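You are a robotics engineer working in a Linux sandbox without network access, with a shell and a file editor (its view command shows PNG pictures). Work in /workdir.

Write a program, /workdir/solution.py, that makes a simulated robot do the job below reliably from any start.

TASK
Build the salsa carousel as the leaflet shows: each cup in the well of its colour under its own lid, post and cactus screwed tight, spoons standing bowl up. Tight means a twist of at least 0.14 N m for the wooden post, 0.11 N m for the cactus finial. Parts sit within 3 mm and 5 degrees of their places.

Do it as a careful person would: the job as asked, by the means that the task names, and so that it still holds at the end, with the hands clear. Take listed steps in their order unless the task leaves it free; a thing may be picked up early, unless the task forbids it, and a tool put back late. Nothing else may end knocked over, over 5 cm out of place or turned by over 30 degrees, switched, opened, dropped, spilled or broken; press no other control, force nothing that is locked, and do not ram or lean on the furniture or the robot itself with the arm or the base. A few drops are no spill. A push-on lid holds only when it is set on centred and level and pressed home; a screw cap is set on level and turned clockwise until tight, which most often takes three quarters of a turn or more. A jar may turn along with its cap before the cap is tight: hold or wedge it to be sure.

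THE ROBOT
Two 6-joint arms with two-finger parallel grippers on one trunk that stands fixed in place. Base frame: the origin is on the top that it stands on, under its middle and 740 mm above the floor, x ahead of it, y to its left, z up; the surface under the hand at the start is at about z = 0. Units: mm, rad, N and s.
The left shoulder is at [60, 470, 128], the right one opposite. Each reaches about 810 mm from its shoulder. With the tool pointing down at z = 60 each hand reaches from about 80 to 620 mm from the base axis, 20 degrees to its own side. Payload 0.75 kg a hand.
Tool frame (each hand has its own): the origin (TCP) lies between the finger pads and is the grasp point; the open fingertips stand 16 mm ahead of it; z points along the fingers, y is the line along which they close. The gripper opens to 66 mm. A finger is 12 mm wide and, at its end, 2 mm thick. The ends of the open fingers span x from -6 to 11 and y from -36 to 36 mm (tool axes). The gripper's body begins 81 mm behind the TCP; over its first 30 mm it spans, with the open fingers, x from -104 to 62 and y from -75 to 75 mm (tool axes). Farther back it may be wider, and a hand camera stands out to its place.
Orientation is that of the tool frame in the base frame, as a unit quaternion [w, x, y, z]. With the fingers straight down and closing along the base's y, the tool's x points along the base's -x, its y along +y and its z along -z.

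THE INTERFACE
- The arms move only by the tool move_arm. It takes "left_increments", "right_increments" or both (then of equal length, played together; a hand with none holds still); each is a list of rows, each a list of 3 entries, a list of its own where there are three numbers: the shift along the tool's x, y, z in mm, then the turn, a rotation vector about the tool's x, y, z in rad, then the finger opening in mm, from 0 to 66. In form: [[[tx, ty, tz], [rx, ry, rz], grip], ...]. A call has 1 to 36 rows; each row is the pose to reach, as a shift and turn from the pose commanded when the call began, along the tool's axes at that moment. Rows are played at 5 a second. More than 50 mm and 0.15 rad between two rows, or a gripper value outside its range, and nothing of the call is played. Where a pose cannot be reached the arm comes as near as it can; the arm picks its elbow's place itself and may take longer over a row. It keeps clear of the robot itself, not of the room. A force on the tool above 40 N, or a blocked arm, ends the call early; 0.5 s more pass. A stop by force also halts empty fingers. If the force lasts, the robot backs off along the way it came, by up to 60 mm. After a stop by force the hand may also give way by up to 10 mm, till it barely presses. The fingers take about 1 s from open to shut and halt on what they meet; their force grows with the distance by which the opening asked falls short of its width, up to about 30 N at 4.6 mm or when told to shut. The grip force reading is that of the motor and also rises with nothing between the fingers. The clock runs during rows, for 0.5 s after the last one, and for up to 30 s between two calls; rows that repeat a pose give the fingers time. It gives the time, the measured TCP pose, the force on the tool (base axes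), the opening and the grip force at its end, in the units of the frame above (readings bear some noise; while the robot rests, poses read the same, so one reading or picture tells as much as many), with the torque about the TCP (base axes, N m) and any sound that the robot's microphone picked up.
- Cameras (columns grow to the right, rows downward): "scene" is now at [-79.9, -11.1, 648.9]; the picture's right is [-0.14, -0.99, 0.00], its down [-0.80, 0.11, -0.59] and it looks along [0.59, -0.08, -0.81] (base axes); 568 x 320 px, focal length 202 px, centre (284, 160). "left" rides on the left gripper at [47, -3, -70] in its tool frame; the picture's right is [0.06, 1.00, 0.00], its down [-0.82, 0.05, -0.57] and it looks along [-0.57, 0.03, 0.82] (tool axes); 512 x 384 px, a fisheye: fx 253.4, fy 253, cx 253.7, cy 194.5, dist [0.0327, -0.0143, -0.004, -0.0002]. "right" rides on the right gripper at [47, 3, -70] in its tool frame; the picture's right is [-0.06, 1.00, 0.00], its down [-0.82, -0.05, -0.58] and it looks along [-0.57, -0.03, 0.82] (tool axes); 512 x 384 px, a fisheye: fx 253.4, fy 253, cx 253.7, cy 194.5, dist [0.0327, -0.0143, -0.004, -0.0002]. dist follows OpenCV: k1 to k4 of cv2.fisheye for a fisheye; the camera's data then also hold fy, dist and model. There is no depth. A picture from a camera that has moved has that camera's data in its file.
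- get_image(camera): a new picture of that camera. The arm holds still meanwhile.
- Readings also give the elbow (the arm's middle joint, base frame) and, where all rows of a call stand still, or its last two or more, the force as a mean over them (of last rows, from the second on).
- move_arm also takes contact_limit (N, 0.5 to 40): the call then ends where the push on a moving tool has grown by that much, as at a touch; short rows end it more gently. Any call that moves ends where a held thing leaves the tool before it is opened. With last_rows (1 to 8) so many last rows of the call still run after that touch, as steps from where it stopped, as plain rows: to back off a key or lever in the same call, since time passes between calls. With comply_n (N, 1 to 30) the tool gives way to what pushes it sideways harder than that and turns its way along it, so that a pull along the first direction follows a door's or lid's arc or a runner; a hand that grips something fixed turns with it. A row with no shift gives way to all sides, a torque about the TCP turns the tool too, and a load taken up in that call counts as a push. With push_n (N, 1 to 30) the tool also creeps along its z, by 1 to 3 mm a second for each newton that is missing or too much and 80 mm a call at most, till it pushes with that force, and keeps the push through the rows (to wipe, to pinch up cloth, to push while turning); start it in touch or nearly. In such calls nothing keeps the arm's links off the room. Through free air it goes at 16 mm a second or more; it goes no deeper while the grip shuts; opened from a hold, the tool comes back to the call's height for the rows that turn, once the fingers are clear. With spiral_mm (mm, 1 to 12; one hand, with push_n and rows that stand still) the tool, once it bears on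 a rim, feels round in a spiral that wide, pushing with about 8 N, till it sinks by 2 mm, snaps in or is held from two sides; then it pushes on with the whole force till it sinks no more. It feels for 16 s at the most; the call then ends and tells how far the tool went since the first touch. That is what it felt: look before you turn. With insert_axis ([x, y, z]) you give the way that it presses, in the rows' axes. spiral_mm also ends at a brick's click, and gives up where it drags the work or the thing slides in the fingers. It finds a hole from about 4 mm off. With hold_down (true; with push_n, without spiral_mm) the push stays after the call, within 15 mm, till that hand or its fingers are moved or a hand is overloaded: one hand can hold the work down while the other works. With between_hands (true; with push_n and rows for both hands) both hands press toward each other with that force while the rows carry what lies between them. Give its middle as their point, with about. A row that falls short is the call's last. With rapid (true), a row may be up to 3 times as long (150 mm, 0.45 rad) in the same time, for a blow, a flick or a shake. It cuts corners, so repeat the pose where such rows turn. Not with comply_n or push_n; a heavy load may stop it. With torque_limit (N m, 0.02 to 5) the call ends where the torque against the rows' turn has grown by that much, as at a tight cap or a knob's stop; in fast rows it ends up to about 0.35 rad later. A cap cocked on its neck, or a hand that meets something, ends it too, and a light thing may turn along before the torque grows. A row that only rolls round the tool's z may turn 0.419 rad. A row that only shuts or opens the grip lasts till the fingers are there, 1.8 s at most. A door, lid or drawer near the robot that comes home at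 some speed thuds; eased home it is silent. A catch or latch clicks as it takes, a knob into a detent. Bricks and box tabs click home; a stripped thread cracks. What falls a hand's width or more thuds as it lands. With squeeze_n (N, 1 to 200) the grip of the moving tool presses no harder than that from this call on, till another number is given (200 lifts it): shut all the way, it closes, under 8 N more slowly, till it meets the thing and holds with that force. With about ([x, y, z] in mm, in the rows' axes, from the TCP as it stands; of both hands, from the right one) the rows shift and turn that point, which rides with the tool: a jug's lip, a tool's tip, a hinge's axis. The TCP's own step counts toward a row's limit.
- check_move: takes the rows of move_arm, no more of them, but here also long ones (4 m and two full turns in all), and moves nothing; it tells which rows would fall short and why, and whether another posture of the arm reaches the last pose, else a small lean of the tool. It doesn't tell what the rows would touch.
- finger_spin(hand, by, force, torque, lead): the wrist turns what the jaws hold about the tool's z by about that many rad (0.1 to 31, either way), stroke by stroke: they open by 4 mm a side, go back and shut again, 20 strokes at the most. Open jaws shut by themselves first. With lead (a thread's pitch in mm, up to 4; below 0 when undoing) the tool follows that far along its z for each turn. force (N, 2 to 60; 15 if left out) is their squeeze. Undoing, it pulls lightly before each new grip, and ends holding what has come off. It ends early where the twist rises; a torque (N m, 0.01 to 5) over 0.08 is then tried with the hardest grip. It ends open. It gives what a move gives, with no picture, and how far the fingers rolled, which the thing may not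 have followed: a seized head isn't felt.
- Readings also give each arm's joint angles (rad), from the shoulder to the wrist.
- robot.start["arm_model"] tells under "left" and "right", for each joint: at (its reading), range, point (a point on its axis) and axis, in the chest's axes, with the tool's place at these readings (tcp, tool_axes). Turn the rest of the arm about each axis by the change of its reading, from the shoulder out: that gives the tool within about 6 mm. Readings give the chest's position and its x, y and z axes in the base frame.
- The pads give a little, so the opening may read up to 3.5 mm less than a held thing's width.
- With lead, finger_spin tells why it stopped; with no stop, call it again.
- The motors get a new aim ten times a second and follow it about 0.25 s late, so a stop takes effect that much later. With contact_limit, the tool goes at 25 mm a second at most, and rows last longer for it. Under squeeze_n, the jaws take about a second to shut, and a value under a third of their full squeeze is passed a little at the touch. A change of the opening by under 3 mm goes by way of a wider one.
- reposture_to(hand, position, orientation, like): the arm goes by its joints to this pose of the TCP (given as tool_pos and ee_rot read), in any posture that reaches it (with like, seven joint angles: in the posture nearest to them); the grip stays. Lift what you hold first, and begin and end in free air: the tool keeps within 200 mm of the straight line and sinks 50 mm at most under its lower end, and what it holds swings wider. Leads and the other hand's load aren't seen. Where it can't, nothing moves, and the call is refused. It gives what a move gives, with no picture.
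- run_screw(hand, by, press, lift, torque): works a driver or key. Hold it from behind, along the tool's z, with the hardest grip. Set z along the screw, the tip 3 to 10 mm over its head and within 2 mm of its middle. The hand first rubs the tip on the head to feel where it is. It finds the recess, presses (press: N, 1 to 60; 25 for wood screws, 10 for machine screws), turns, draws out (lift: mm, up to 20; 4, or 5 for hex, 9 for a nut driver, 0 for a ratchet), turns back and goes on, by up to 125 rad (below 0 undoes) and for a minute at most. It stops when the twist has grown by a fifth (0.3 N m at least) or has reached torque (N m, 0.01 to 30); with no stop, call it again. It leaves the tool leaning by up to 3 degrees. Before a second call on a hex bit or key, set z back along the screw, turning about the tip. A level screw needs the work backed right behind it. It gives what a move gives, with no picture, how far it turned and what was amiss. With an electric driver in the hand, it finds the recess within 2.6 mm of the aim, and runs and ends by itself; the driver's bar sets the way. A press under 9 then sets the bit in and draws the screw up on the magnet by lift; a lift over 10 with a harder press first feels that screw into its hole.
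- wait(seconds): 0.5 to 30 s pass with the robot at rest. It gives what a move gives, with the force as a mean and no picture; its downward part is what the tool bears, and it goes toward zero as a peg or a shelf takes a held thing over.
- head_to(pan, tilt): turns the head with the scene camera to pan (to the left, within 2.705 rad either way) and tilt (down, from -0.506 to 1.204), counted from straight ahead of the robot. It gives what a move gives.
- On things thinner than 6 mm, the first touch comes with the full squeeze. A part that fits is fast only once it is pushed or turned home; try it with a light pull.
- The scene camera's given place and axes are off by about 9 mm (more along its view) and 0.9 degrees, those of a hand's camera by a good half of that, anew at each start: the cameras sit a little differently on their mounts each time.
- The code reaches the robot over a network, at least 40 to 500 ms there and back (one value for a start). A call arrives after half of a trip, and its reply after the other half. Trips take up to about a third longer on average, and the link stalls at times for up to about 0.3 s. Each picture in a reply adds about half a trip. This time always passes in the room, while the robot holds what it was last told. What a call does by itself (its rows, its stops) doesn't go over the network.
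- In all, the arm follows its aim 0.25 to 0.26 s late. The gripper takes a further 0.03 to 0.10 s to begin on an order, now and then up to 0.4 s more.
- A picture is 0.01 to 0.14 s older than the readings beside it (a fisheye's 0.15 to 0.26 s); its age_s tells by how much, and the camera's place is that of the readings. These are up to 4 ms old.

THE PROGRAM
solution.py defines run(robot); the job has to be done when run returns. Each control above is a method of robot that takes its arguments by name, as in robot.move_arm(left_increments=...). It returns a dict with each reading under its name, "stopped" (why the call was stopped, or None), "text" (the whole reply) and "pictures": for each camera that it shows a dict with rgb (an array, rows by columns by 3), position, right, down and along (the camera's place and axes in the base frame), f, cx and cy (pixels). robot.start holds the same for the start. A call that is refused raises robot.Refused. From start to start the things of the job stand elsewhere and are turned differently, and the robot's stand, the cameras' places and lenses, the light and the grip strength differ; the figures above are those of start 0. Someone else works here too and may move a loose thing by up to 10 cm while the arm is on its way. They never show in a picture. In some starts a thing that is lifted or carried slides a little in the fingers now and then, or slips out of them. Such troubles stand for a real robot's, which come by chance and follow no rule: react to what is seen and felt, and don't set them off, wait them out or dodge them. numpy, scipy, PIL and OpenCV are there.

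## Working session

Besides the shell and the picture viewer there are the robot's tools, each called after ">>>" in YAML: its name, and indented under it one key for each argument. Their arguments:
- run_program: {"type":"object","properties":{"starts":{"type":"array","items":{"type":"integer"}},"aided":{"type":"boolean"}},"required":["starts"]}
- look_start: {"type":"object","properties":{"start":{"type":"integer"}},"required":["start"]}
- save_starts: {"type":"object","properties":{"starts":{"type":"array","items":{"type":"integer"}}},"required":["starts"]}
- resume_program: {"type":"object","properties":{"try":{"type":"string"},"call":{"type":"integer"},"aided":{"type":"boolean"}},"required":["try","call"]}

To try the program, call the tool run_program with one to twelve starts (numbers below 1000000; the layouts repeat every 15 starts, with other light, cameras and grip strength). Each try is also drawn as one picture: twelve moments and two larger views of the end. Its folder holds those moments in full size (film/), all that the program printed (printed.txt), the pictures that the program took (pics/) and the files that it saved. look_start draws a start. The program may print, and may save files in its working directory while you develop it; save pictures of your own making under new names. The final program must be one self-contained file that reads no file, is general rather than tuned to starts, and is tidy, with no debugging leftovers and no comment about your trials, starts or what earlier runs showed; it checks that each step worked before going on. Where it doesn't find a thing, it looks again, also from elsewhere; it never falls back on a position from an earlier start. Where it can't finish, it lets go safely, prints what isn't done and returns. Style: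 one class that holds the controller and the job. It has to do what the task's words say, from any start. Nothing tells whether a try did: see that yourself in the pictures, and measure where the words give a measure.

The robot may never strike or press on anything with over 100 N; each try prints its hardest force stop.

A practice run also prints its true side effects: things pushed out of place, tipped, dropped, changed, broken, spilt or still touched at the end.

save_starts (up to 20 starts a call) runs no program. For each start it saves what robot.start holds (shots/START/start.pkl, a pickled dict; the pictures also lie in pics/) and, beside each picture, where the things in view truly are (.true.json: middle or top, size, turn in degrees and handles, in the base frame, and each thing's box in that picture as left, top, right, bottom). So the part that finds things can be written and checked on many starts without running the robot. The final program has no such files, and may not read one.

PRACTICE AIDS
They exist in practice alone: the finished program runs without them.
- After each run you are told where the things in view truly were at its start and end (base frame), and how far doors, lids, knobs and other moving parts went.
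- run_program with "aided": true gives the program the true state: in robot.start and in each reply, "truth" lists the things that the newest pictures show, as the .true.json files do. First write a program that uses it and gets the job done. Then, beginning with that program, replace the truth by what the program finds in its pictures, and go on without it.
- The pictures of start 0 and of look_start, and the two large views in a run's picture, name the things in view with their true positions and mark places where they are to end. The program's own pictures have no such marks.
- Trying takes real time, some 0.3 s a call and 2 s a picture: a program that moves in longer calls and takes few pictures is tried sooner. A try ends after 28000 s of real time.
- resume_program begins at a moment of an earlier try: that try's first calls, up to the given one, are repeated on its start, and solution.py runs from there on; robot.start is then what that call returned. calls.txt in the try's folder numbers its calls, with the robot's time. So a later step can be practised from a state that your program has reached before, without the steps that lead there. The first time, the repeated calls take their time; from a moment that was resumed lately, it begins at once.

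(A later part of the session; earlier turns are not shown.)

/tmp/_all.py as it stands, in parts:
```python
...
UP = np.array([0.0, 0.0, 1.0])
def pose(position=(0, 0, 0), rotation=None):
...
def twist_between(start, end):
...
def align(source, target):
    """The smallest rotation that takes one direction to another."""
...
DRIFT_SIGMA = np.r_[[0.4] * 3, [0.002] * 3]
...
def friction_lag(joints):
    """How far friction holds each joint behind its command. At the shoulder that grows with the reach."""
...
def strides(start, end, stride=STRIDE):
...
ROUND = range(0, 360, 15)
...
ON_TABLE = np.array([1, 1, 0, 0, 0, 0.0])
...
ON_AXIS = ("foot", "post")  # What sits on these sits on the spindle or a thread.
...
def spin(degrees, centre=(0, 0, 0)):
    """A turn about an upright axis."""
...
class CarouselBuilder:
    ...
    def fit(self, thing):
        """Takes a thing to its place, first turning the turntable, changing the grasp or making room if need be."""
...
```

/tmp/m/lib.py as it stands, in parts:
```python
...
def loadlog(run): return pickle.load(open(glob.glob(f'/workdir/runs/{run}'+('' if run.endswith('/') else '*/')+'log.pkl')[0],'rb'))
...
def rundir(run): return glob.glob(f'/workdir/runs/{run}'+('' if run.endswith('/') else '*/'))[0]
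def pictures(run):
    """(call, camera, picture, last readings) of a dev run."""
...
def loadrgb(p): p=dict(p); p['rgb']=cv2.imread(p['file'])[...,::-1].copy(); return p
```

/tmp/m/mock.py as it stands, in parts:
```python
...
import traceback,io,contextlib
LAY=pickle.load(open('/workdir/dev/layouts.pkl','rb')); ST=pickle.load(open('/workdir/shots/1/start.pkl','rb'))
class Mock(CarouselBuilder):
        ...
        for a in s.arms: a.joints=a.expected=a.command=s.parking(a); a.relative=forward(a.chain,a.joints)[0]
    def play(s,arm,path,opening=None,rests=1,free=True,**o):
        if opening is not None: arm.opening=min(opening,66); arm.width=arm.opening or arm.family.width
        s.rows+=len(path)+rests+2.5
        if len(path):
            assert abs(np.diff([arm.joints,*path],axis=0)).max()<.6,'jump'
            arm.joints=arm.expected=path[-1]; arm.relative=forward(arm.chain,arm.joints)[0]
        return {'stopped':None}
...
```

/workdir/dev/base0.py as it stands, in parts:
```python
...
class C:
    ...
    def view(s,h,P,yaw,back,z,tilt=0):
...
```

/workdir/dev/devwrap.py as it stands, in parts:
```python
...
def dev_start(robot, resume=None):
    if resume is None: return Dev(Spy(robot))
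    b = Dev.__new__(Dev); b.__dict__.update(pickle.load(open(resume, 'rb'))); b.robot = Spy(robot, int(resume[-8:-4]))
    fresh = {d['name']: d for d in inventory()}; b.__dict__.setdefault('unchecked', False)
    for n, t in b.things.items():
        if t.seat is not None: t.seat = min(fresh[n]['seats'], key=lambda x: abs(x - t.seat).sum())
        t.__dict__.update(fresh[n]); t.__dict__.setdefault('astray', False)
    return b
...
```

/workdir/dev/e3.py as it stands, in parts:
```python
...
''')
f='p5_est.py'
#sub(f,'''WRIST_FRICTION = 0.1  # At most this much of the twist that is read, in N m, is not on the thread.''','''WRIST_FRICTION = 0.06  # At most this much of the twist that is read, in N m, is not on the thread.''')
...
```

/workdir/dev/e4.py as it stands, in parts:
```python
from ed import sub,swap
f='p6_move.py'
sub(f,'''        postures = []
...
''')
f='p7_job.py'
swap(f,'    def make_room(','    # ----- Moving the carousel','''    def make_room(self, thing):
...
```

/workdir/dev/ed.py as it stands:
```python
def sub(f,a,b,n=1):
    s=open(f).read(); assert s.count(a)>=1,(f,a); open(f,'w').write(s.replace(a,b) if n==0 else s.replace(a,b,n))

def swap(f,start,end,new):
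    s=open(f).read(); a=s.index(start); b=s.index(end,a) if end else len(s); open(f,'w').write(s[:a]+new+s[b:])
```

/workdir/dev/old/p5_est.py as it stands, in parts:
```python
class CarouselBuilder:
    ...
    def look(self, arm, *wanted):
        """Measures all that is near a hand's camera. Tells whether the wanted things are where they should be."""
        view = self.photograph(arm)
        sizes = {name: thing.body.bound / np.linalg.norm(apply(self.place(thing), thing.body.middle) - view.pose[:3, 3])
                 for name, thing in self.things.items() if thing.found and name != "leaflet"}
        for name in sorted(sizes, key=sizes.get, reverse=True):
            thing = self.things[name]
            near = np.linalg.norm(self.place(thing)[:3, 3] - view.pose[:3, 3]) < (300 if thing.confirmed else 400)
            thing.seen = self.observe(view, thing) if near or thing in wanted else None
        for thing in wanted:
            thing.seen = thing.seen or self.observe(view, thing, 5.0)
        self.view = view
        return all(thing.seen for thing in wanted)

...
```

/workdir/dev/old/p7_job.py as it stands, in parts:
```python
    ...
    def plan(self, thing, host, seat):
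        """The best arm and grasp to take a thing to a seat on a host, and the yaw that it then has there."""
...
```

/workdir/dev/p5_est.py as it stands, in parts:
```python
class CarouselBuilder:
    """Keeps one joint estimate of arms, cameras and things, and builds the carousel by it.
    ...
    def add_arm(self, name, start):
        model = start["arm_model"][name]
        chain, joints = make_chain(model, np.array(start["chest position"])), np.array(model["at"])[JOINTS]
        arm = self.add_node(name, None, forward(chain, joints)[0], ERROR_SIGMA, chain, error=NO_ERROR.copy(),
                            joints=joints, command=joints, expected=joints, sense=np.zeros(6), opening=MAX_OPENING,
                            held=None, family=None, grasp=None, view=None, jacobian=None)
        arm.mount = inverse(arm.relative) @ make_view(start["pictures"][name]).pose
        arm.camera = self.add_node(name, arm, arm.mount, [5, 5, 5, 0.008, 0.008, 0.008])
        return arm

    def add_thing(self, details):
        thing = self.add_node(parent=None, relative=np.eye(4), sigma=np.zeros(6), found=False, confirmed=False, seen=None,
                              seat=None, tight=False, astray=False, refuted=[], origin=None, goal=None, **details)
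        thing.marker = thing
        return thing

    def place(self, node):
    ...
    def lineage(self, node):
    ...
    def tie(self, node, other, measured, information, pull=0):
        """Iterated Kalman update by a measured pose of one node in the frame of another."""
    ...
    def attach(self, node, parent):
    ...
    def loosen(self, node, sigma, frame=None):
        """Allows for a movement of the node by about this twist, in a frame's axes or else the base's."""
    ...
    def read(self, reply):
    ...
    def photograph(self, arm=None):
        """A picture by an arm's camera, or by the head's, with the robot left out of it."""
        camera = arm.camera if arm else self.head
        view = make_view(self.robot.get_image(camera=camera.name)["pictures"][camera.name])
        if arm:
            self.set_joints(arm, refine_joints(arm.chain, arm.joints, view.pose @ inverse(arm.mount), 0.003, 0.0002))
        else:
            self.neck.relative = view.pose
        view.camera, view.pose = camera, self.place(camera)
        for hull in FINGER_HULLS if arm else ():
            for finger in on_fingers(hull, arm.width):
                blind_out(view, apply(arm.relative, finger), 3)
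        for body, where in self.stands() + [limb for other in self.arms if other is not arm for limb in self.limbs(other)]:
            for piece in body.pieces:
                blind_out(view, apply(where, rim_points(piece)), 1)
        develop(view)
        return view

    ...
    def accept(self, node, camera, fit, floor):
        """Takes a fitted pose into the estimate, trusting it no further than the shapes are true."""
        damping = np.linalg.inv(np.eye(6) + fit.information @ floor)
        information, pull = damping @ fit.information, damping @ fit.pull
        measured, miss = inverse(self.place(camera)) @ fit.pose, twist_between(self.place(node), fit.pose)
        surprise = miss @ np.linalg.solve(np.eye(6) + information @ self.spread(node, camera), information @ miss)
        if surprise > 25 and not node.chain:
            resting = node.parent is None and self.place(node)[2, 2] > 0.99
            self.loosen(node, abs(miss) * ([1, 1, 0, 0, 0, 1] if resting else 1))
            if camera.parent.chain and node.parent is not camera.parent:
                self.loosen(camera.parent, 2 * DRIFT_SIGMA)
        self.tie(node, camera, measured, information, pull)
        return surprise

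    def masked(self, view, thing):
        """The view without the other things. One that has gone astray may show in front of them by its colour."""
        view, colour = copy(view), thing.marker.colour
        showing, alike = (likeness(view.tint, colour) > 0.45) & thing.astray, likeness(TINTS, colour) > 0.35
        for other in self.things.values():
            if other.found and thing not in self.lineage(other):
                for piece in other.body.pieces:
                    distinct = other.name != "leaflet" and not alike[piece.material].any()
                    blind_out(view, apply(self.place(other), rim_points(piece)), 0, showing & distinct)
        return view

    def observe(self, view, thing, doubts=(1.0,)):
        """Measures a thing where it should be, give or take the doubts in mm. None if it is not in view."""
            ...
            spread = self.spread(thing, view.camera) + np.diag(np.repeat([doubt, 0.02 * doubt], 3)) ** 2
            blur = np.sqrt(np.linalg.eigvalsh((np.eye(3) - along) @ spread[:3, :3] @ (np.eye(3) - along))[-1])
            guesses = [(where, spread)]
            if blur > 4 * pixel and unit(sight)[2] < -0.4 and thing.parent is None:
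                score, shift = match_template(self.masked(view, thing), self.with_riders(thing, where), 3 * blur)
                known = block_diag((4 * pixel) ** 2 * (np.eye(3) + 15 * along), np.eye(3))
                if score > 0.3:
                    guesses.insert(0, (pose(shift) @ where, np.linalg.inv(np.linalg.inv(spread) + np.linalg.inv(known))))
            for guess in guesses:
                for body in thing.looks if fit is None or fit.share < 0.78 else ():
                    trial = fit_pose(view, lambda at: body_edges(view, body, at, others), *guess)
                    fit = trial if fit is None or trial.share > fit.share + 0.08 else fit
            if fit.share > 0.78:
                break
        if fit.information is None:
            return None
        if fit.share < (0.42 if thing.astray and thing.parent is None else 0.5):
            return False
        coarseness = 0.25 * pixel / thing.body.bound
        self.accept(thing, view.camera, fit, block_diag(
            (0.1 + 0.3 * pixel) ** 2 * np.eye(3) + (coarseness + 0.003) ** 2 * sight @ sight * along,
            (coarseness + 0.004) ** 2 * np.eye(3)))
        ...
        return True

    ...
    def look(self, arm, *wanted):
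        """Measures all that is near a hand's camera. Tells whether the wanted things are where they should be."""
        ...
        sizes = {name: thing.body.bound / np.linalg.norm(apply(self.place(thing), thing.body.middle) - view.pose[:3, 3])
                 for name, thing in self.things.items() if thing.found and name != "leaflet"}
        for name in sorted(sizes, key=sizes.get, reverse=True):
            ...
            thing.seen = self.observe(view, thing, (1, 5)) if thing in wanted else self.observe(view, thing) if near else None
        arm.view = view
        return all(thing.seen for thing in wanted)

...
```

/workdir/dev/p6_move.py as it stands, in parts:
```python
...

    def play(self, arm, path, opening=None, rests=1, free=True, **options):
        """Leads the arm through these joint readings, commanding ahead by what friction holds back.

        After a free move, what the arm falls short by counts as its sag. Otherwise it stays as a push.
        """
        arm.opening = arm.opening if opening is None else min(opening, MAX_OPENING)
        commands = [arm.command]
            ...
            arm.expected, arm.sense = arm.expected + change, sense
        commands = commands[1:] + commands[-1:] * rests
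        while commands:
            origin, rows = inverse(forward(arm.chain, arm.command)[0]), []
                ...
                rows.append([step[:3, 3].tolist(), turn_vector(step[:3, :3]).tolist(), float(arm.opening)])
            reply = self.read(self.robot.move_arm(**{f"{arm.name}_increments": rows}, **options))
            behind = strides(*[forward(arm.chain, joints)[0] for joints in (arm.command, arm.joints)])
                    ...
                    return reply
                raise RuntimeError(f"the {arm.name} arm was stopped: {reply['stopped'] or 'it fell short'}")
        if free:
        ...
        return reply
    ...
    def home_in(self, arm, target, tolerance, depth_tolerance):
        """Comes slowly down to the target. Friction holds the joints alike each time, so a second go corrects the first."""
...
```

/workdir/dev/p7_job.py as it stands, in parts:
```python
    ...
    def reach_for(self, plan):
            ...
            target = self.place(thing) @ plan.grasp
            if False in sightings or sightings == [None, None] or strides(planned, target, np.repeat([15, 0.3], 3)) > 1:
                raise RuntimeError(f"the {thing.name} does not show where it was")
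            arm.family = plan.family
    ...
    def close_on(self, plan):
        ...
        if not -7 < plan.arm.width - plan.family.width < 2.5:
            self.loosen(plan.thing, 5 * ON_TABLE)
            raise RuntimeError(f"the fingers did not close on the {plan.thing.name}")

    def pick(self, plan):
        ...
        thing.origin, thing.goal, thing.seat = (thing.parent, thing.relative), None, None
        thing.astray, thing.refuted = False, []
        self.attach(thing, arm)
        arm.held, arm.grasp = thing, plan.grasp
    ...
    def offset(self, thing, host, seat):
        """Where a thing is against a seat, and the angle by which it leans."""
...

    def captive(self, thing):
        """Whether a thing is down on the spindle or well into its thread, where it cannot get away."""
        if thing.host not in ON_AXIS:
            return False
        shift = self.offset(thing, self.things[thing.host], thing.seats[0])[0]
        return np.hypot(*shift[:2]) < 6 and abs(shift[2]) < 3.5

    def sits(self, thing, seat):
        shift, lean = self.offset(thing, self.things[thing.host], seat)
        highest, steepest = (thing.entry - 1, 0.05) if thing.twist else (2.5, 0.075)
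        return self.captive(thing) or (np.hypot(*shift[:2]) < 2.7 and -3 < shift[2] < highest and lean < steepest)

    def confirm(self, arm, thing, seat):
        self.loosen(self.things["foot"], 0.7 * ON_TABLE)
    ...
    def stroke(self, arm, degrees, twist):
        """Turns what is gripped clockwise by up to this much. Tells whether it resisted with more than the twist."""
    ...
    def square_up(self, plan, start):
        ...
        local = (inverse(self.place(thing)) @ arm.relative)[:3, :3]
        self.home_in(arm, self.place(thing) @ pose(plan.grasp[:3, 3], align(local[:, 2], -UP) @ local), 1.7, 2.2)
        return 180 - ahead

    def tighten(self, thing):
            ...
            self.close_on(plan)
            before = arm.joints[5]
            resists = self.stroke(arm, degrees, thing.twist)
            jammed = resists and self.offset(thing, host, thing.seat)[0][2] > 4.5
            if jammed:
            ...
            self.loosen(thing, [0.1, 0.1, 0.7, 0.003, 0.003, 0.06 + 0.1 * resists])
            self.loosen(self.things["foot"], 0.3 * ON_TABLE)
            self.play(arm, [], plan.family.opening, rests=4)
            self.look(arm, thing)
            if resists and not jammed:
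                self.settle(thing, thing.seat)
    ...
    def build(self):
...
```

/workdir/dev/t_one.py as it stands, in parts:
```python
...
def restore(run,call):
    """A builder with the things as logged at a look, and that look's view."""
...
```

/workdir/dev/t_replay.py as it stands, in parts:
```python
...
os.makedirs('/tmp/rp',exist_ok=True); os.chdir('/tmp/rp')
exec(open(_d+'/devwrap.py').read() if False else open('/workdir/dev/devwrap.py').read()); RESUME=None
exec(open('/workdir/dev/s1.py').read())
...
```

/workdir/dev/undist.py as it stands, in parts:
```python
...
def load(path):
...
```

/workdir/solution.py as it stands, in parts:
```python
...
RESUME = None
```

```bash
cd /workdir/dev; rm -rf bak; mkdir bak; cp p*.py bak/; cat > /tmp/e.py <<'EOF'
from ed import *
sub('p5_est.py','''        if surprise > 25 and not node.chain:
            resting = node.parent is None and self.place(node)[2, 2] > 0.99
            self.loosen(node, abs(miss) * ([1, 1, 0, 0, 0, 1] if resting else 1))
            if camera.parent.chain and node.parent is not camera.parent:
                self.loosen(camera.parent, 2 * DRIFT_SIGMA)
        self.tie(node, camera, measured, information, pull)
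        return surprise
''','''        if surprise > 25 and not node.chain:
            self.allow_for(node, abs(miss))
            if camera.parent.chain and node.parent is not camera.parent:
                self.loosen(camera.parent, 2 * DRIFT_SIGMA)
        self.tie(node, camera, measured, information, pull)
        return surprise

    def allow_for(self, thing, miss):
        """Allows for a thing to have moved by this twist, in the ways in which it can."""
        if thing.seat is not None and thing.host in ON_AXIS:
            self.loosen(self.things["foot"], miss * ON_TABLE * (thing.name == "turntable"))
            self.loosen(thing, miss * [0, 0, *[bool(thing.twist)] * 3, 1])
        else:
            resting = thing.parent is None and self.place(thing)[2, 2] > 0.99
            self.loosen(thing, miss * ([1, 1, 0, 0, 0, 1] if resting else 1))
''')
sub('p5_est.py','seat=None, tight=False, astray=False, refuted=[], origin=None, goal=None, **details)','seat=None, turned=False, tight=False, astray=False, refuted=[], origin=None, goal=None,\n                              **details)')
sub('p6_move.py','''    def play(self, arm, path, opening=None, rests=1, free=True, **options):''','''    def play(self, arm, path, opening=None, rests=1, free=True, slack=False, **options):''')
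sub('p6_move.py','''        After a free move, what the arm falls short by counts as its sag. Otherwise it stays as a push.
''','''        After a free move, what the arm falls short by counts as its sag. Otherwise it stays as a push.
        With slack the lead is taken back at the end, so that the arm does not creep when its load changes.
''')
sub('p6_move.py','''        commands = commands[1:] + commands[-1:] * rests
''','''        if slack:
            commands.append(commands[-1] - arm.sense * friction_lag(arm.joints))
            arm.sense = np.zeros(6)
        commands = commands[1:] + commands[-1:] * rests
''')
sub('p7_job.py','''            if False in sightings or sightings == [None, None] or strides(planned, target, np.repeat([15, 0.3], 3)) > 1:
''','''            hidden = sightings == [None, None] and not self.captive(thing)
            if False in sightings or hidden or strides(planned, target, np.repeat([15, 0.3], 3)) > 1:
''')
sub('p7_job.py','''            self.loosen(plan.thing, 5 * ON_TABLE)
            raise''','''            self.loosen(self.lineage(plan.thing)[-1] if self.captive(plan.thing) else plan.thing, 5 * ON_TABLE)
            plan.thing.turned &= plan.arm.width > 5
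            raise''')
sub('p7_job.py','''        thing.astray, thing.refuted = False, []
''','''        thing.astray, thing.turned, thing.refuted = False, False, []
''')
swap('p7_job.py','    def captive(self','    def confirm(self','''    def captive(self, thing):
        """Whether a thing is down on the spindle or turned onto its thread, so that it must not be pulled at."""
        if thing.host not in ON_AXIS:
            return False
        shift, lean = self.offset(thing, self.things[thing.host], thing.seats[0])
        return np.hypot(*shift[:2]) < 8 and (abs(shift[2]) < 3.5 or (thing.turned and abs(shift[2]) < 15 and lean < 0.11))

    def sits(self, thing, seat):
        shift, lean = self.offset(thing, self.things[thing.host], seat)
        highest, steepest = (thing.entry + 1, 0.05) if thing.twist else (2.5, 0.075)
        return self.captive(thing) or (np.hypot(*shift[:2]) < 2.7 and -3 < shift[2] < highest and lean < steepest)

''')
sub('p7_job.py','''        self.home_in(arm, self.place(thing) @ pose(plan.grasp[:3, 3], align(local[:, 2], -UP) @ local), 1.7, 2.2)
''','''        self.home_in(arm, self.place(thing) @ pose(plan.grasp[:3, 3], align(local[:, 2], -UP) @ local), 1.5, 2.2)
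        self.play(arm, [], slack=True)
''')
sub('p7_job.py','''            before = arm.joints[5]
            resists = self.stroke(arm, degrees, thing.twist)
''','''            before, centre, thing.turned = arm.joints[5], arm.relative[:3, 3], True
            resists = self.stroke(arm, degrees, thing.twist)
''')
sub('p7_job.py','''            self.loosen(self.things["foot"], 0.3 * ON_TABLE)
            self.play(arm, [], plan.family.opening, rests=4)
            self.look(arm, thing)
''','''            dragged = max(np.linalg.norm((arm.relative[:3, 3] - centre)[:2]), 1.5)
            self.loosen(self.things["foot"], dragged * np.array([1, 1, 0, 0, 0, 0.01]))
            self.play(arm, [], plan.family.opening, rests=4)
            self.look(arm, thing, self.things["turntable"])
''')
sub('devwrap.py',"t.__dict__.setdefault('astray', False)","t.__dict__.setdefault('astray', False); t.__dict__.setdefault('turned', False)")
sub('mock.py','def play(s,arm,path,opening=None,rests=1,free=True,**o)','def play(s,arm,path,opening=None,rests=1,free=True,slack=False,**o)')
EOF
PYTHONPATH=$PYTHONPATH:. python3 /tmp/e.py 2>&1 || (cp /tmp/e.py ./_e.py; python3 _e.py; rm _e.py)
cat > replay.py <<'EOF'
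"""replay.py RUN CKCALL LASTCALL : runs the present code from a checkpoint against the logged replies (moves may not match)."""
from lib import *
run_,first,last=sys.argv[1]+'/',int(sys.argv[2]),int(sys.argv[3])
L=[e for e in loadlog(run_) if e[1] not in('play','look') and e[0]>first]; P={n:p for n,c,p,l in pictures(run_)}
class Fake:
    start=pickle.load(open('/workdir/shots/1/start.pkl','rb')); Refused=ZeroDivisionError; i=0; last=None; b=None
    def __getattr__(s,name):
        def call(**k):
            if name=='get_image':
                while L[Fake.i][1]!=name: Fake.last=L[Fake.i][3]; Fake.b.read(Fake.last); Fake.i+=1
            elif L[Fake.i][1]!=name or (name=='move_arm' and {r[2] for v in k.values() if isinstance(v,list) for r in v}!={r[2] for v in L[Fake.i][2].values() if isinstance(v,list) for r in v} and Fake.last):
                Fake.b.robot.n-=1; return Fake.last
            e=L[Fake.i]; Fake.i+=1; r=dict(e[3]); Fake.b.robot.n=e[0]
            if e[0]>last: raise KeyError('end of replay')
            if name=='get_image': r['pictures']={k['camera']:loadrgb(P[e[0]])}
            else: Fake.last=r
            return r
        return call
out=f'/tmp/rp{sys.argv[1]}'; os.makedirs(out,exist_ok=True); os.chdir(out)
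exec(open('/workdir/dev/devwrap.py').read()); RESUME=f'{rundir(run_)}ck_{first:04d}.pkl'
Fake.b=b=dev_start(Fake(),RESUME)
_play=CarouselBuilder.play
def tolerant(s,arm,*a,**k):
    try: return _play(s,arm,*a,**k)
    except RuntimeError as e:
        if 'fell short' not in str(e): raise
        return Fake.last
CarouselBuilder.play=tolerant
try: b.build()
except (KeyError,IndexError) as e: print(repr(e))
EOF
ls ../runs/015_start{36,45,58}/ | grep ck_ | tr '\n' ' '
```

```text
ck_0013.pkl ck_0048.pkl ck_0077.pkl ck_0099.pkl ck_0123.pkl ck_0144.pkl ck_0165.pkl ck_0207.pkl ck_0230.pkl ck_0250.pkl ck_0277.pkl ck_0305.pkl ck_0013.pkl ck_0054.pkl ck_0079.pkl ck_0101.pkl ck_0122.pkl ck_0144.pkl ck_0165.pkl ck_0188.pkl ck_0211.pkl ck_0234.pkl ck_0255.pkl ck_0277.pkl ck_0392.pkl ck_0412.pkl ck_0433.pkl ck_0013.pkl ck_0070.pkl ck_0096.pkl ck_0117.pkl ck_0139.pkl ck_0164.pkl ck_0190.pkl ck_0213.pkl ck_0237.pkl ck_0261.pkl ck_0283.pkl ck_0305.pkl 
```

```bash
cd /workdir/dev; (python3 replay.py 015_start36 305 356 > /tmp/o36.txt 2>&1 &); python3 replay.py 015_start58 305 350 2>&1 | tail -3; python3 replay.py 015_start45 277 349 2>&1 | tail -3; tail -3 /tmp/o36.txt; for r in 36 58 45; do echo == $r; grep -v "  play" /tmp/rp015_start$r/dev.txt | tail -n 9 | sed -E 's/ yaws.*//' | cut -c1-290; done
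```

```text
KeyError('end of replay')
KeyError('end of replay')
Setback: the post has slipped out of the fingers.
Setback: the fingers did not close on the post.
KeyError('end of replay')
== 36
[347] SITS post True [-0.1  0.2  7.1] 0.1
[347] SETTLE post [-0.1  0.2  7.1] 0.1
[351] STROKE 180 False
[354] look left ['post', 'turntable'] False foot:0.54/14.5/0.5 blue lid:1.00/2.1/1.4 cactus:0.93/0.5/0.6 FAIL:turntable,yellow lid,yellow cup,green lid,green cup,red cup,post,collar  turntable err [-5.  -5.6  0.3] tilt 0/0.1
[354] SITS post True [-0.1  0.1  7. ] 0.1
[354] SETTLE post [-0.1  0.1  7. ] 0.1
[356] SETBACK RuntimeError('the fingers did not close on the post') close_on < tighten < advance < logged
[356] SITS post True [-0.   0.1  7. ] 0.0
[356] PLAN post ('left', 2.4, 0) cpu 1.1
== 58
[338] look left ['post'] True turntable:0.75/0.3/0.2 post:0.97/0.3/0.0 red lid:1.00/0.3/0.3 blue lid:1.00/0.2/0.2 green lid:1.00/0.3/0.2 blue cup:0.92/0.4/0.1 green cup:0.73/0.3/0.3 FAIL: 
[340] look left ['post'] True turntable:0.84/0.2/0.1 post:0.75/0.7/0.5 yellow lid:1.00/0.3/0.1 red lid:1.00/0.2/0.4 red cup:0.79/0.3/0.2 blue lid:1.00/0.1/0.1 blue cup:1.00/0.2/0.4 green lid:1.00/0.2/0.1 green cup:0.62/0.2/0.3 collar:0.84/0.2/0.1 FAIL: 
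[342] look left ['post'] True turntable:0.76/0.4/0.2 post:0.80/0.5/1.0 yellow lid:1.00/0.6/0.5 red lid:1.00/0.3/0.3 yellow cup:1.00/0.1/0.1 red cup:0.89/0.5/0.2 blue cup:1.00/0.1/0.1 blue lid:1.00/0.3/0.1 green lid:1.00/0.2/0.2 collar:0.67/0.3/0.1 FAIL:green cup 
[342] SITS post True [0.  0.3 7.6] 0.2
[342] SETTLE post [0.  0.3 7.6] 0.2
[346] STROKE 180 False
[349] look left ['post', 'turntable'] True turntable:0.61/2.3/1.0 post:0.65/2.0/0.6!13 green lid:0.98/0.9/0.6 blue lid:1.00/1.0/0.3 blue cup:0.96/0.8/0.7 red cup:0.67/0.2/0.1 red lid:1.00/0.1/0.1 yellow cup:0.50/0.1/0.3 yellow lid:1.00/0.1/0.2 collar:0.63/0.3/0.2 FAIL:  turntable err [1.1 
[349] SITS post True [0.2 0.  6.2] 0.0
[349] SETTLE post [0.2 0.  6.2] 0.0
== 45
[326] SETTLE post [0.2 0.2 5.3] 0.2
[335] STROKE 180 False
[338] look left ['post', 'turntable'] True turntable:0.65/0.6/0.3 post:0.60/1.0/0.6 red lid:1.00/0.4/0.3 green lid:1.00/0.5/0.3 green cup:0.83/0.2/0.2 yellow lid:1.00/0.1/0.1 yellow cup:0.63/0.5/0.3 blue lid:0.92/0.3/0.1 collar:0.60/0.2/0.3 FAIL:  turntable err [-0.8 -1.5 -0. ] tilt 0/0.1
[338] SITS post True [0.2 0.2 4.7] 0.3
[338] SETTLE post [0.2 0.2 4.7] 0.3
[345] STROKE 180 False
[348] look left ['post', 'turntable'] True turntable:0.66/0.5/0.3 post:0.76/3.4/2.1!31 red lid:0.97/2.3/0.3!15 green lid:0.98/1.4/0.3 green cup:0.82/0.5/0.4 yellow lid:1.00/0.4/0.2 yellow cup:0.54/0.7/0.1 collar:0.56/0.3/0.3 FAIL:  turntable err [-1.  -1.3 -0. ] tilt 0/0.1
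[348] SITS post True [0.4 0.3 3.7] 0.4
[348] SETTLE post [0.4 0.3 3.7] 0.4
```

```bash
cd /workdir/dev; cat > _e.py <<'EOF'
from ed import *
swap('p5_est.py','        if surprise > 25 and not node.chain:','    def masked(self','''        if surprise > 25 and not node.chain:
            rigid = node.seat is not None and node.host in ON_AXIS and (node.tight or not node.twist)
            if rigid and node is not node.parent.marker:
                return surprise
            resting = rigid or (node.parent is None and self.place(node)[2, 2] > 0.99)
            self.loosen(node.parent if rigid else node, abs(miss) * ([1, 1, 0, 0, 0, 1] if resting else 1))
            if camera.parent.chain and node.parent is not camera.parent:
                self.loosen(camera.parent, 2 * DRIFT_SIGMA)
        self.tie(node, camera, measured, information, pull)
        return surprise

''')
sub('p5_est.py','''        """Takes a fitted pose into the estimate, trusting it no further than the shapes are true."""
''','''        """Takes a fitted pose into the estimate, trusting it no further than the shapes are true.

        A surprising fit means that the thing has moved, unless the spindle holds it: then only the turntable counts.
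        """
''')
sub('p5_est.py','''            for guess in guesses:
''','''            if fit and fit.share < 0.55 and len(thing.yaws) > 1:
                guesses += [(spin(degrees, where[:3, 3]) @ where, spread) for degrees in (-6, 6, -12, 12)]
            for guess in guesses:
''')
sub('p5_est.py','''        coarseness = 0.25 * pixel / thing.body.bound
        self.accept(thing, view.camera, fit, block_diag(''','''        coarseness, between_strokes = 0.25 * pixel / thing.body.bound, thing.turned and not thing.tight
        self.accept(thing, view.camera, fit, (1 + 15 * between_strokes) * block_diag(''')
sub('p5_est.py','''if thing.found and name != "leaflet"}''','''if thing.found and thing.marker is thing and name != "leaflet"}''')
EOF
python3 _e.py; (python3 replay.py 015_start36 305 356 > /tmp/o36.txt 2>&1 &); python3 replay.py 015_start58 305 350 2>&1 | tail -3; python3 replay.py 015_start45 277 349 2>&1 | tail -3; tail -3 /tmp/o36.txt; for r in 36 58 45; do echo == $r; grep -v "  play" /tmp/rp015_start$r/dev.txt | tail -n 7 | sed -E 's/ yaws.*//' | cut -c1-290; done
```

```text
KeyError('end of replay')
KeyError('end of replay')
Setback: the post has slipped out of the fingers.
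Setback: the fingers did not close on the post.
KeyError('end of replay')
== 36
[351] STROKE 180 False
[354] look left ['post', 'turntable'] False post:0.57/6.4/0.5 blue lid:1.00/8.5/6.2 yellow lid:1.00/0.5/0.2 green lid:0.96/0.6/0.2 yellow cup:0.78/0.3/0.2 green cup:0.69/0.3/0.2 red cup:0.68/0.1/0.2 cactus:0.96/0.6/0.6 FAIL:turntable,collar  turntable err [-1.8 -2.9  0.3] tilt 0/0.1
[354] SITS post True [0.  0.1 6.5] 0.1
[354] SETTLE post [0.  0.1 6.5] 0.1
[356] SETBACK RuntimeError('the fingers did not close on the post') close_on < tighten < advance < logged
[356] SITS post True [0.  0.1 6.5] 0.0
[356] PLAN post ('left', 2.4, 0) cpu 0.7
== 58
[342] look left ['post'] True turntable:0.76/0.4/0.2 post:0.80/0.5/1.0 yellow lid:1.00/0.6/0.5 red lid:1.00/0.3/0.3 yellow cup:1.00/0.1/0.1 red cup:0.89/0.5/0.2 blue cup:1.00/0.1/0.1 blue lid:1.00/0.3/0.1 green lid:1.00/0.2/0.2 collar:0.67/0.3/0.1 FAIL:green cup 
[342] SITS post True [0.  0.3 7.6] 0.2
[342] SETTLE post [0.  0.3 7.6] 0.2
[346] STROKE 180 False
[349] look left ['post', 'turntable'] True turntable:0.61/2.3/1.0 post:0.65/2.0/0.6 green lid:0.97/0.5/0.8 blue lid:1.00/0.7/0.2 blue cup:0.94/0.7/0.5 red cup:0.75/0.3/0.3 red lid:1.00/0.2/0.1 yellow cup:0.50/0.1/0.4 yellow lid:1.00/0.1/0.1 collar:0.63/0.2/0.3 FAIL:  turntable err [0.9 3.4
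[349] SITS post True [0.1 0.2 7. ] 0.1
[349] SETTLE post [0.1 0.2 7. ] 0.1
== 45
[338] look left ['post', 'turntable'] True turntable:0.65/0.6/0.2 post:0.69/4.0/1.7!12 red lid:1.00/0.3/0.2 green lid:1.00/0.3/0.3 green cup:0.83/0.2/0.1 yellow lid:1.00/0.1/0.1 yellow cup:0.63/0.6/0.2 blue lid:0.92/0.3/0.2 collar:0.60/0.2/0.4 FAIL:  turntable err [-0.9 -1.7 -0. ] tilt 0/0
[338] SITS post True [0.1 0.1 4.5] 0.0
[338] SETTLE post [0.1 0.1 4.5] 0.0
[345] STROKE 180 False
[348] look left ['post', 'turntable'] True turntable:0.66/0.5/0.1 post:0.77/3.8/1.8 red lid:1.00/0.3/0.3 green lid:1.00/0.3/0.1 green cup:0.90/0.2/0.2 yellow lid:1.00/0.1/0.3 yellow cup:0.54/0.5/0.3 collar:0.53/0.2/0.3 FAIL:  turntable err [-1.  -1.3 -0. ] tilt 0/0.1
[348] SITS post True [0.1 0.1 3.3] 0.0
[348] SETTLE post [0.1 0.1 3.3] 0.0
```

```bash
cd /workdir/dev; cat > _e.py <<'EOF'
from ed import *
sub('p5_est.py','''        arm.view = view
''','''        for thing in wanted:
            thing.seen = self.observe(view, thing, [2]) if thing.seen is False else thing.seen
        arm.view = view
''')
EOF
python3 _e.py; cat > t_yaw.py <<'EOF'
from t_one import *
rng=np.random.default_rng(0); res=[]
for run in sys.argv[1:]:
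    L=loadlog(run+'/'); calls=[e[0] for e in L if e[1]=='look' and e[3]['things']['turntable'][1] and e[3]['things']['turntable'][0][2,3]>15 and e[0]<345][::9]
    for c in calls:
        out=[]
        for yaws in (ROUND,(0,)):
            b,v=restore(run+'/',c); t=b.things['turntable']; w=b.place(t); t.yaws=yaws
            for o in b.things.values():
                if o is not t and np.linalg.norm((b.place(o)-w)[:2,3])<100: b.attach(o,t)
            r=np.random.default_rng(c); t.relative=pose([*r.normal(0,3,2),0])@w@spin(r.choice([-9,-6,6,9])); b.loosen(t,[2,2,0,0,0,.02])
            s=b.observe(v,t,(1,5)); m=twist_between(w,b.place(t)); out.append((s,round(np.linalg.norm(m[:3]),1),round(np.degrees(m[5]),1)))
        print(run,c,out,flush=True)
EOF
(timeout 500 python3 t_yaw.py 015_start36 > /tmp/y1.txt 2>&1 &); timeout 500 python3 t_yaw.py 015_start58 2>&1 | sed 's/np.float64//g'; sleep 5; sed 's/np.float64//g' /tmp/y1.txt
```

```text
015_start58 79 [(True, (0.0), (0.0)), (False, (2.9), (9.0))]
015_start58 139 [(True, (0.2), (0.3)), (True, (0.2), (0.3))]
015_start58 213 [(True, (0.3), (-0.2)), (False, (3.1), (-9.0))]
015_start58 283 [(True, (0.3), (-0.2)), (True, (0.3), (-0.2))]
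015_start58 338 [(True, (0.1), (0.1)), (False, (2.5), (9.0))]
015_start36 58 [(True, (0.0), (0.0)), (False, (1.7), (9.0))]
015_start36 123 [(True, (0.2), (0.1)), (False, (3.2), (9.0))]
015_start36 165 [(True, (0.3), (0.1)), (False, (5.7), (6.0))]
015_start36 221 [(True, (0.6), (-0.3)), (False, (2.2), (-6.0))]
015_start36 280 [(None, (6.4), (-6.0)), (None, (6.4), (-6.0))]
```

```bash
cd /workdir/runs; awk -F'[][]' '$2>=365 && $2<=420' 015_start36/dev.txt | grep -v "  play" | sed -E 's/ yaws.*//' | cut -c1-200 | head -40; echo; grep -nE "cactus|STROKE|SETBACK" 015_start37/dev.txt | grep -E "PLAN cactus|SITS cactus|SETTLE cactus|LOWERED cactus|SETBACK|\['cactus'" | sed -E 's/(yellow|red|blue|green) (lid|cup):[0-9.\/!]+ //g' | cut -c1-250 | head -30
```

```text
[365] look left ['post'] False green lid:1.00/2.5/0.3!16 red lid:0.92/3.3/0.3!38 red cup:0.63/4.0/1.7!21 FAIL:turntable,yellow cup,blue lid,blue cup,green cup,post,collar 
[366] TEXT move_arm stopped in row 4 (left hand): the held thing left the tool; the commanded pose is now the measured one ['stopped in row 4 (left hand): the held thing left the tool; the commanded p
[366] SETBACK RuntimeError('the left arm was stopped: stopped in row 4 (left hand): the held thing left the tool; the commanded pose is now the measured one') play < play < travel < insert < fit < adv
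[367] LOSE post
[371] look left ['post'] True post:0.88/8.1/11.1 green lid:0.86/2.4/0.3 FAIL:turntable,yellow lid,blue lid,green cup,collar 
[371] INSPECT
[373] look left ['red lid'] True post:0.67/4.1/3.1 red lid:1.00/6.4/3.3!46 green lid:0.88/1.4/0.2 FAIL:turntable,yellow lid,blue lid,green cup,red cup,collar  red lid err [ 1.  -2.5  1.4] tilt 0/1.6
[373] SITS red lid False [-1.7  5.4  0.7] 1.0
[373] SITS green lid False [-0.7 -7.9 -0.4] 0.4
[375] look left ['green lid'] True post:0.70/4.1/2.7 green lid:1.00/2.0/0.2 red lid:1.00/0.4/0.3 FAIL:turntable,yellow lid,yellow cup,blue lid,blue cup,green cup,red cup,collar  green lid err [ 2.1 -2
[375] SITS green lid False [-0.9 -7.4 -0.3] 0.4
[377] look left ['blue lid'] True post:0.62/3.1/1.8 green lid:0.96/1.6/0.1 blue lid:1.00/15.1/6.4!539 FAIL:turntable,yellow lid,yellow cup,blue cup,collar  blue lid err [-0.8  1.7  1.4] tilt 0/6.3
[377] SITS blue lid False [-13.8  -4.9   0.9] 6.1
[379] look left ['yellow lid'] True post:0.78/1.8/0.6 red lid:1.00/1.1/0.2 yellow lid:1.00/15.7/3.6!420 green cup:0.69/4.4/1.6!14 green lid:0.82/3.3/0.4!14 blue lid:0.90/1.2/1.0 FAIL:turntable,yellow 
[379] SITS yellow lid False [-14.7   8.4  -0.1] 2.5
[379] SITS yellow lid False [-14.7   8.4  -0.1] 2.5
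[379] SITS blue lid False [-13.3  -3.8   0.5] 5.8
[379] SITS green lid False [-1.1 -5.8 -0.2] 0.5
[379] SITS red lid False [-1.6  6.8 -0.3] 0.3
[379] SITS red lid False [-1.6  6.8 -0.3] 0.3
[379] SITS red lid False [-1.6  6.8 -0.3] 0.3
[379] PLAN red lid ('left', 1.7, 0) cpu 0.7
[381] look left ['red lid'] True post:0.84/1.6/0.7 red lid:1.00/1.7/1.4 yellow lid:0.85/0.8/0.8 blue lid:0.80/1.4/0.9 FAIL:turntable,blue cup,green cup,red cup,collar  red lid err [ 0.1 -0.5  0.7] til
[383] look left ['red lid'] True post:0.78/1.0/1.1 red lid:0.92/1.0/1.0 blue lid:0.80/1.5/0.8 cactus:0.97/0.9/0.5 FAIL:turntable,blue cup,red cup,collar  red lid err [-0.2 -0.2  0.3] tilt 0/2.0
[388] look left ['red lid'] True post:0.78/0.8/1.3 red lid:0.84/0.2/1.5 red cup:0.88/2.6/1.0!24 blue lid:0.84/0.7/0.2 cactus:0.92/1.2/0.3 FAIL:turntable,blue cup,collar  red lid err [-0.5 -0.4  0.9] t
[390] look left ['red lid'] True post:0.75/1.2/0.7 red lid:0.78/0.3/0.7 red cup:1.00/1.3/0.6 blue lid:0.84/0.7/0.3 cactus:0.96/0.9/0.2 FAIL:turntable,blue cup,collar  red lid err [-0.6 -0.5  0.9] tilt
[393] look left ['red lid'] True red lid:0.92/0.8/3.1 post:0.81/0.9/0.6 red cup:0.81/4.3/2.4!80 yellow lid:0.78/0.8/0.3 blue lid:1.00/0.6/0.3 cactus:0.94/0.8/0.2 FAIL:turntable,blue cup,green cup  red
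[395] look left ['red lid', 'turntable'] False red lid:0.99/0.3/0.5 post:0.79/0.9/0.4 red cup:0.92/1.3/0.7 cactus:0.91/0.5/0.2 FAIL:turntable,green cup  red lid err [-0.4 -1.   0.8] tilt 0/0.6 turntab
[395] SETBACK RuntimeError('the turntable is not where it was') insert < fit < advance < logged
[401] LOWERED red lid [ 0.5 -1.8  3. ] 0.4
[406] look left ['turntable'] False post:0.83/2.6/0.7 red cup:1.00/0.5/0.5 green lid:1.00/1.1/0.2 yellow lid:0.88/0.4/1.0 blue lid:0.96/0.4/0.6 FAIL:turntable,yellow cup,blue cup,green cup,collar  tur
[406] LOSE foot
[406] search left foot True [392.9  85.1   0. ] 1.0
[406] LOSE foot
[408] search left foot True [304.7  80.2   0. ] 1.0
[410] look left ['turntable'] False yellow lid:0.68/32.8/1.9 red lid:0.83/6.3/3.1 FAIL:turntable,foot,yellow cup,blue lid,blue cup,green lid,green cup,red cup,post,collar  turntable err [-104.2   -2.7
[410] LOSE foot
[410] search left foot True [375.3  79.8   0. ] 1.0
[410] LOSE foot
[413] search scene foot True [359.6 130.8   0. ] 1.0

41:[29] look left ['cactus'] True peg block:0.93/4.1/0.2 cactus:0.78/2.9/14.4!14 collar:0.77/1.4/0.1 FAIL:  yaws [-90.0, 16.0, None, None]
136:[107] SETBACK RuntimeError('the green cup does not show where it was') reach_for < pick < fit < advance < logged
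512:[414] PLAN cactus ('left', 1.1, 0) cpu 0.8
514:[416] look left ['cactus'] True peg block:1.00/1.3/0.7 cactus:0.90/0.7/1.0 FAIL:  yaws [-90.0, 99.0, None, None]
516:[418] look left ['cactus'] True cactus:0.94/0.5/0.6 FAIL:  yaws [-90.0, 99.0, None, None]
518:[420] look left ['cactus'] True cactus:0.94/0.4/0.3 FAIL:  yaws [-90.0, 99.0, None, None]
521:[423] look left ['cactus'] True cactus:0.80/0.5/1.2 FAIL:  yaws [-90.0, 99.0, None, None]
523:[425] look left ['cactus', 'turntable'] True turntable:0.72/0.9/0.2 cactus:0.70/1.5/1.0 post:0.88/0.5/0.6 collar:0.67/0.2/0.1 FAIL:  turntable err [-2.5  5.1  0.2] tilt 0/0.2 yaws [-90.0, 99.0, None, None]
525:[427] look left ['cactus'] True turntable:0.75/0.8/0.2 cactus:0.74/1.0/1.1 post:1.00/0.7/0.8 collar:0.67/0.4/0.1 FAIL:  yaws [-90.0, 99.0, None, None]
528:[429] LOWERED cactus [1.1 0.2 9. ] 0.5
530:[431] look left ['cactus', 'turntable'] True turntable:0.76/0.9/0.3 cactus:0.70/0.9/0.5 post:0.94/0.6/0.6 collar:0.68/0.2/0.1 FAIL:  turntable err [-2.6  5.1  0.2] tilt 0/0.1 yaws [-90.0, 99.0, None, None]
532:[433] look left ['cactus'] True turntable:0.74/0.8/0.2 cactus:0.75/0.5/0.2 post:1.00/0.4/0.6 collar:0.68/0.1/0.1 FAIL:  yaws [-90.0, 99.0, None, None]
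536:[436] LOWERED cactus [-0.8  0.2  6.7] 0.3
540:[440] look left ['cactus'] True cactus:0.85/2.0/1.1 post:0.76/0.8/0.7 collar:0.61/0.1/0.0 FAIL:  yaws [-90.0, 99.0, None, None]
541:[440] SITS cactus False [-0.7  0.   8.4] 0.2
542:[440] SETBACK RuntimeError('the cactus does not sit in its place') confirm < fit < advance < logged
543:[440] SITS cactus False [-0.7  0.   8.4] 0.2
544:[440] SITS cactus False [-0.7  0.   8.4] 0.2
545:[440] SITS cactus False [-0.7  0.   8.4] 0.2
546:[440] PLAN cactus ('left', 1.3, 0) cpu 0.8
548:[442] look left ['cactus'] True cactus:0.86/1.6/0.6 post:0.72/0.6/0.7 collar:0.65/0.4/0.1 FAIL:  yaws [-90.0, 99.0, None, None]
550:[444] look left ['cactus'] True turntable:0.74/1.2/0.2 cactus:0.79/1.5/0.6 post:0.59/0.5/0.4 collar:0.65/0.2/0.1 FAIL:  yaws [-90.0, 99.0, None, None]
553:[447] look left ['cactus'] True turntable:0.73/1.0/0.2 cactus:0.75/3.5/0.4!13 post:0.95/0.4/0.5 collar:0.64/0.1/0.1 FAIL:  yaws [-90.0, 99.0, None, None]
555:[449] look left ['cactus'] True turntable:0.75/1.0/0.2 cactus:0.77/1.1/1.2 post:0.85/0.5/0.5 collar:0.67/0.3/0.1 FAIL:  yaws [-90.0, 99.0, None, None]
558:[452] look left ['cactus'] True turntable:0.75/1.1/0.4 cactus:0.73/0.5/1.4 post:0.86/0.4/0.5 collar:0.67/0.3/0.1 FAIL:  yaws [-90.0, 99.0, None, None]
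560:[454] look left ['cactus', 'turntable'] True turntable:0.76/0.9/0.4 cactus:0.73/0.2/0.3 post:0.54/0.3/0.6 collar:0.67/0.2/0.1 FAIL:  turntable err [-2.7  5.3  0.2] tilt 0/0.1 yaws [-90.0, 99.0, None, None]
562:[456] look left ['cactus'] True turntable:0.74/1.0/0.3 cactus:0.74/0.4/0.4 post:0.87/0.3/0.5 collar:0.66/0.1/0.0 FAIL:  yaws [-90.0, 99.0, None, None]
565:[458] LOWERED cactus [-0.2  0.4  7.1] 0.4
567:[460] look left ['cactus', 'turntable'] True turntable:0.73/0.9/0.3 cactus:0.73/1.2/1.4 post:0.86/0.5/0.3 collar:0.67/0.3/0.1 FAIL:  turntable err [-2.7  5.3  0.2] tilt 0/0.1 yaws [-90.0, 99.0, None, None]
569:[462] look left ['cactus'] True turntable:0.73/0.8/0.3 cactus:0.68/0.4/0.4 post:1.00/0.6/0.4 collar:0.65/0.2/0.1 FAIL:  yaws [-90.0, 99.0, None, None]
```

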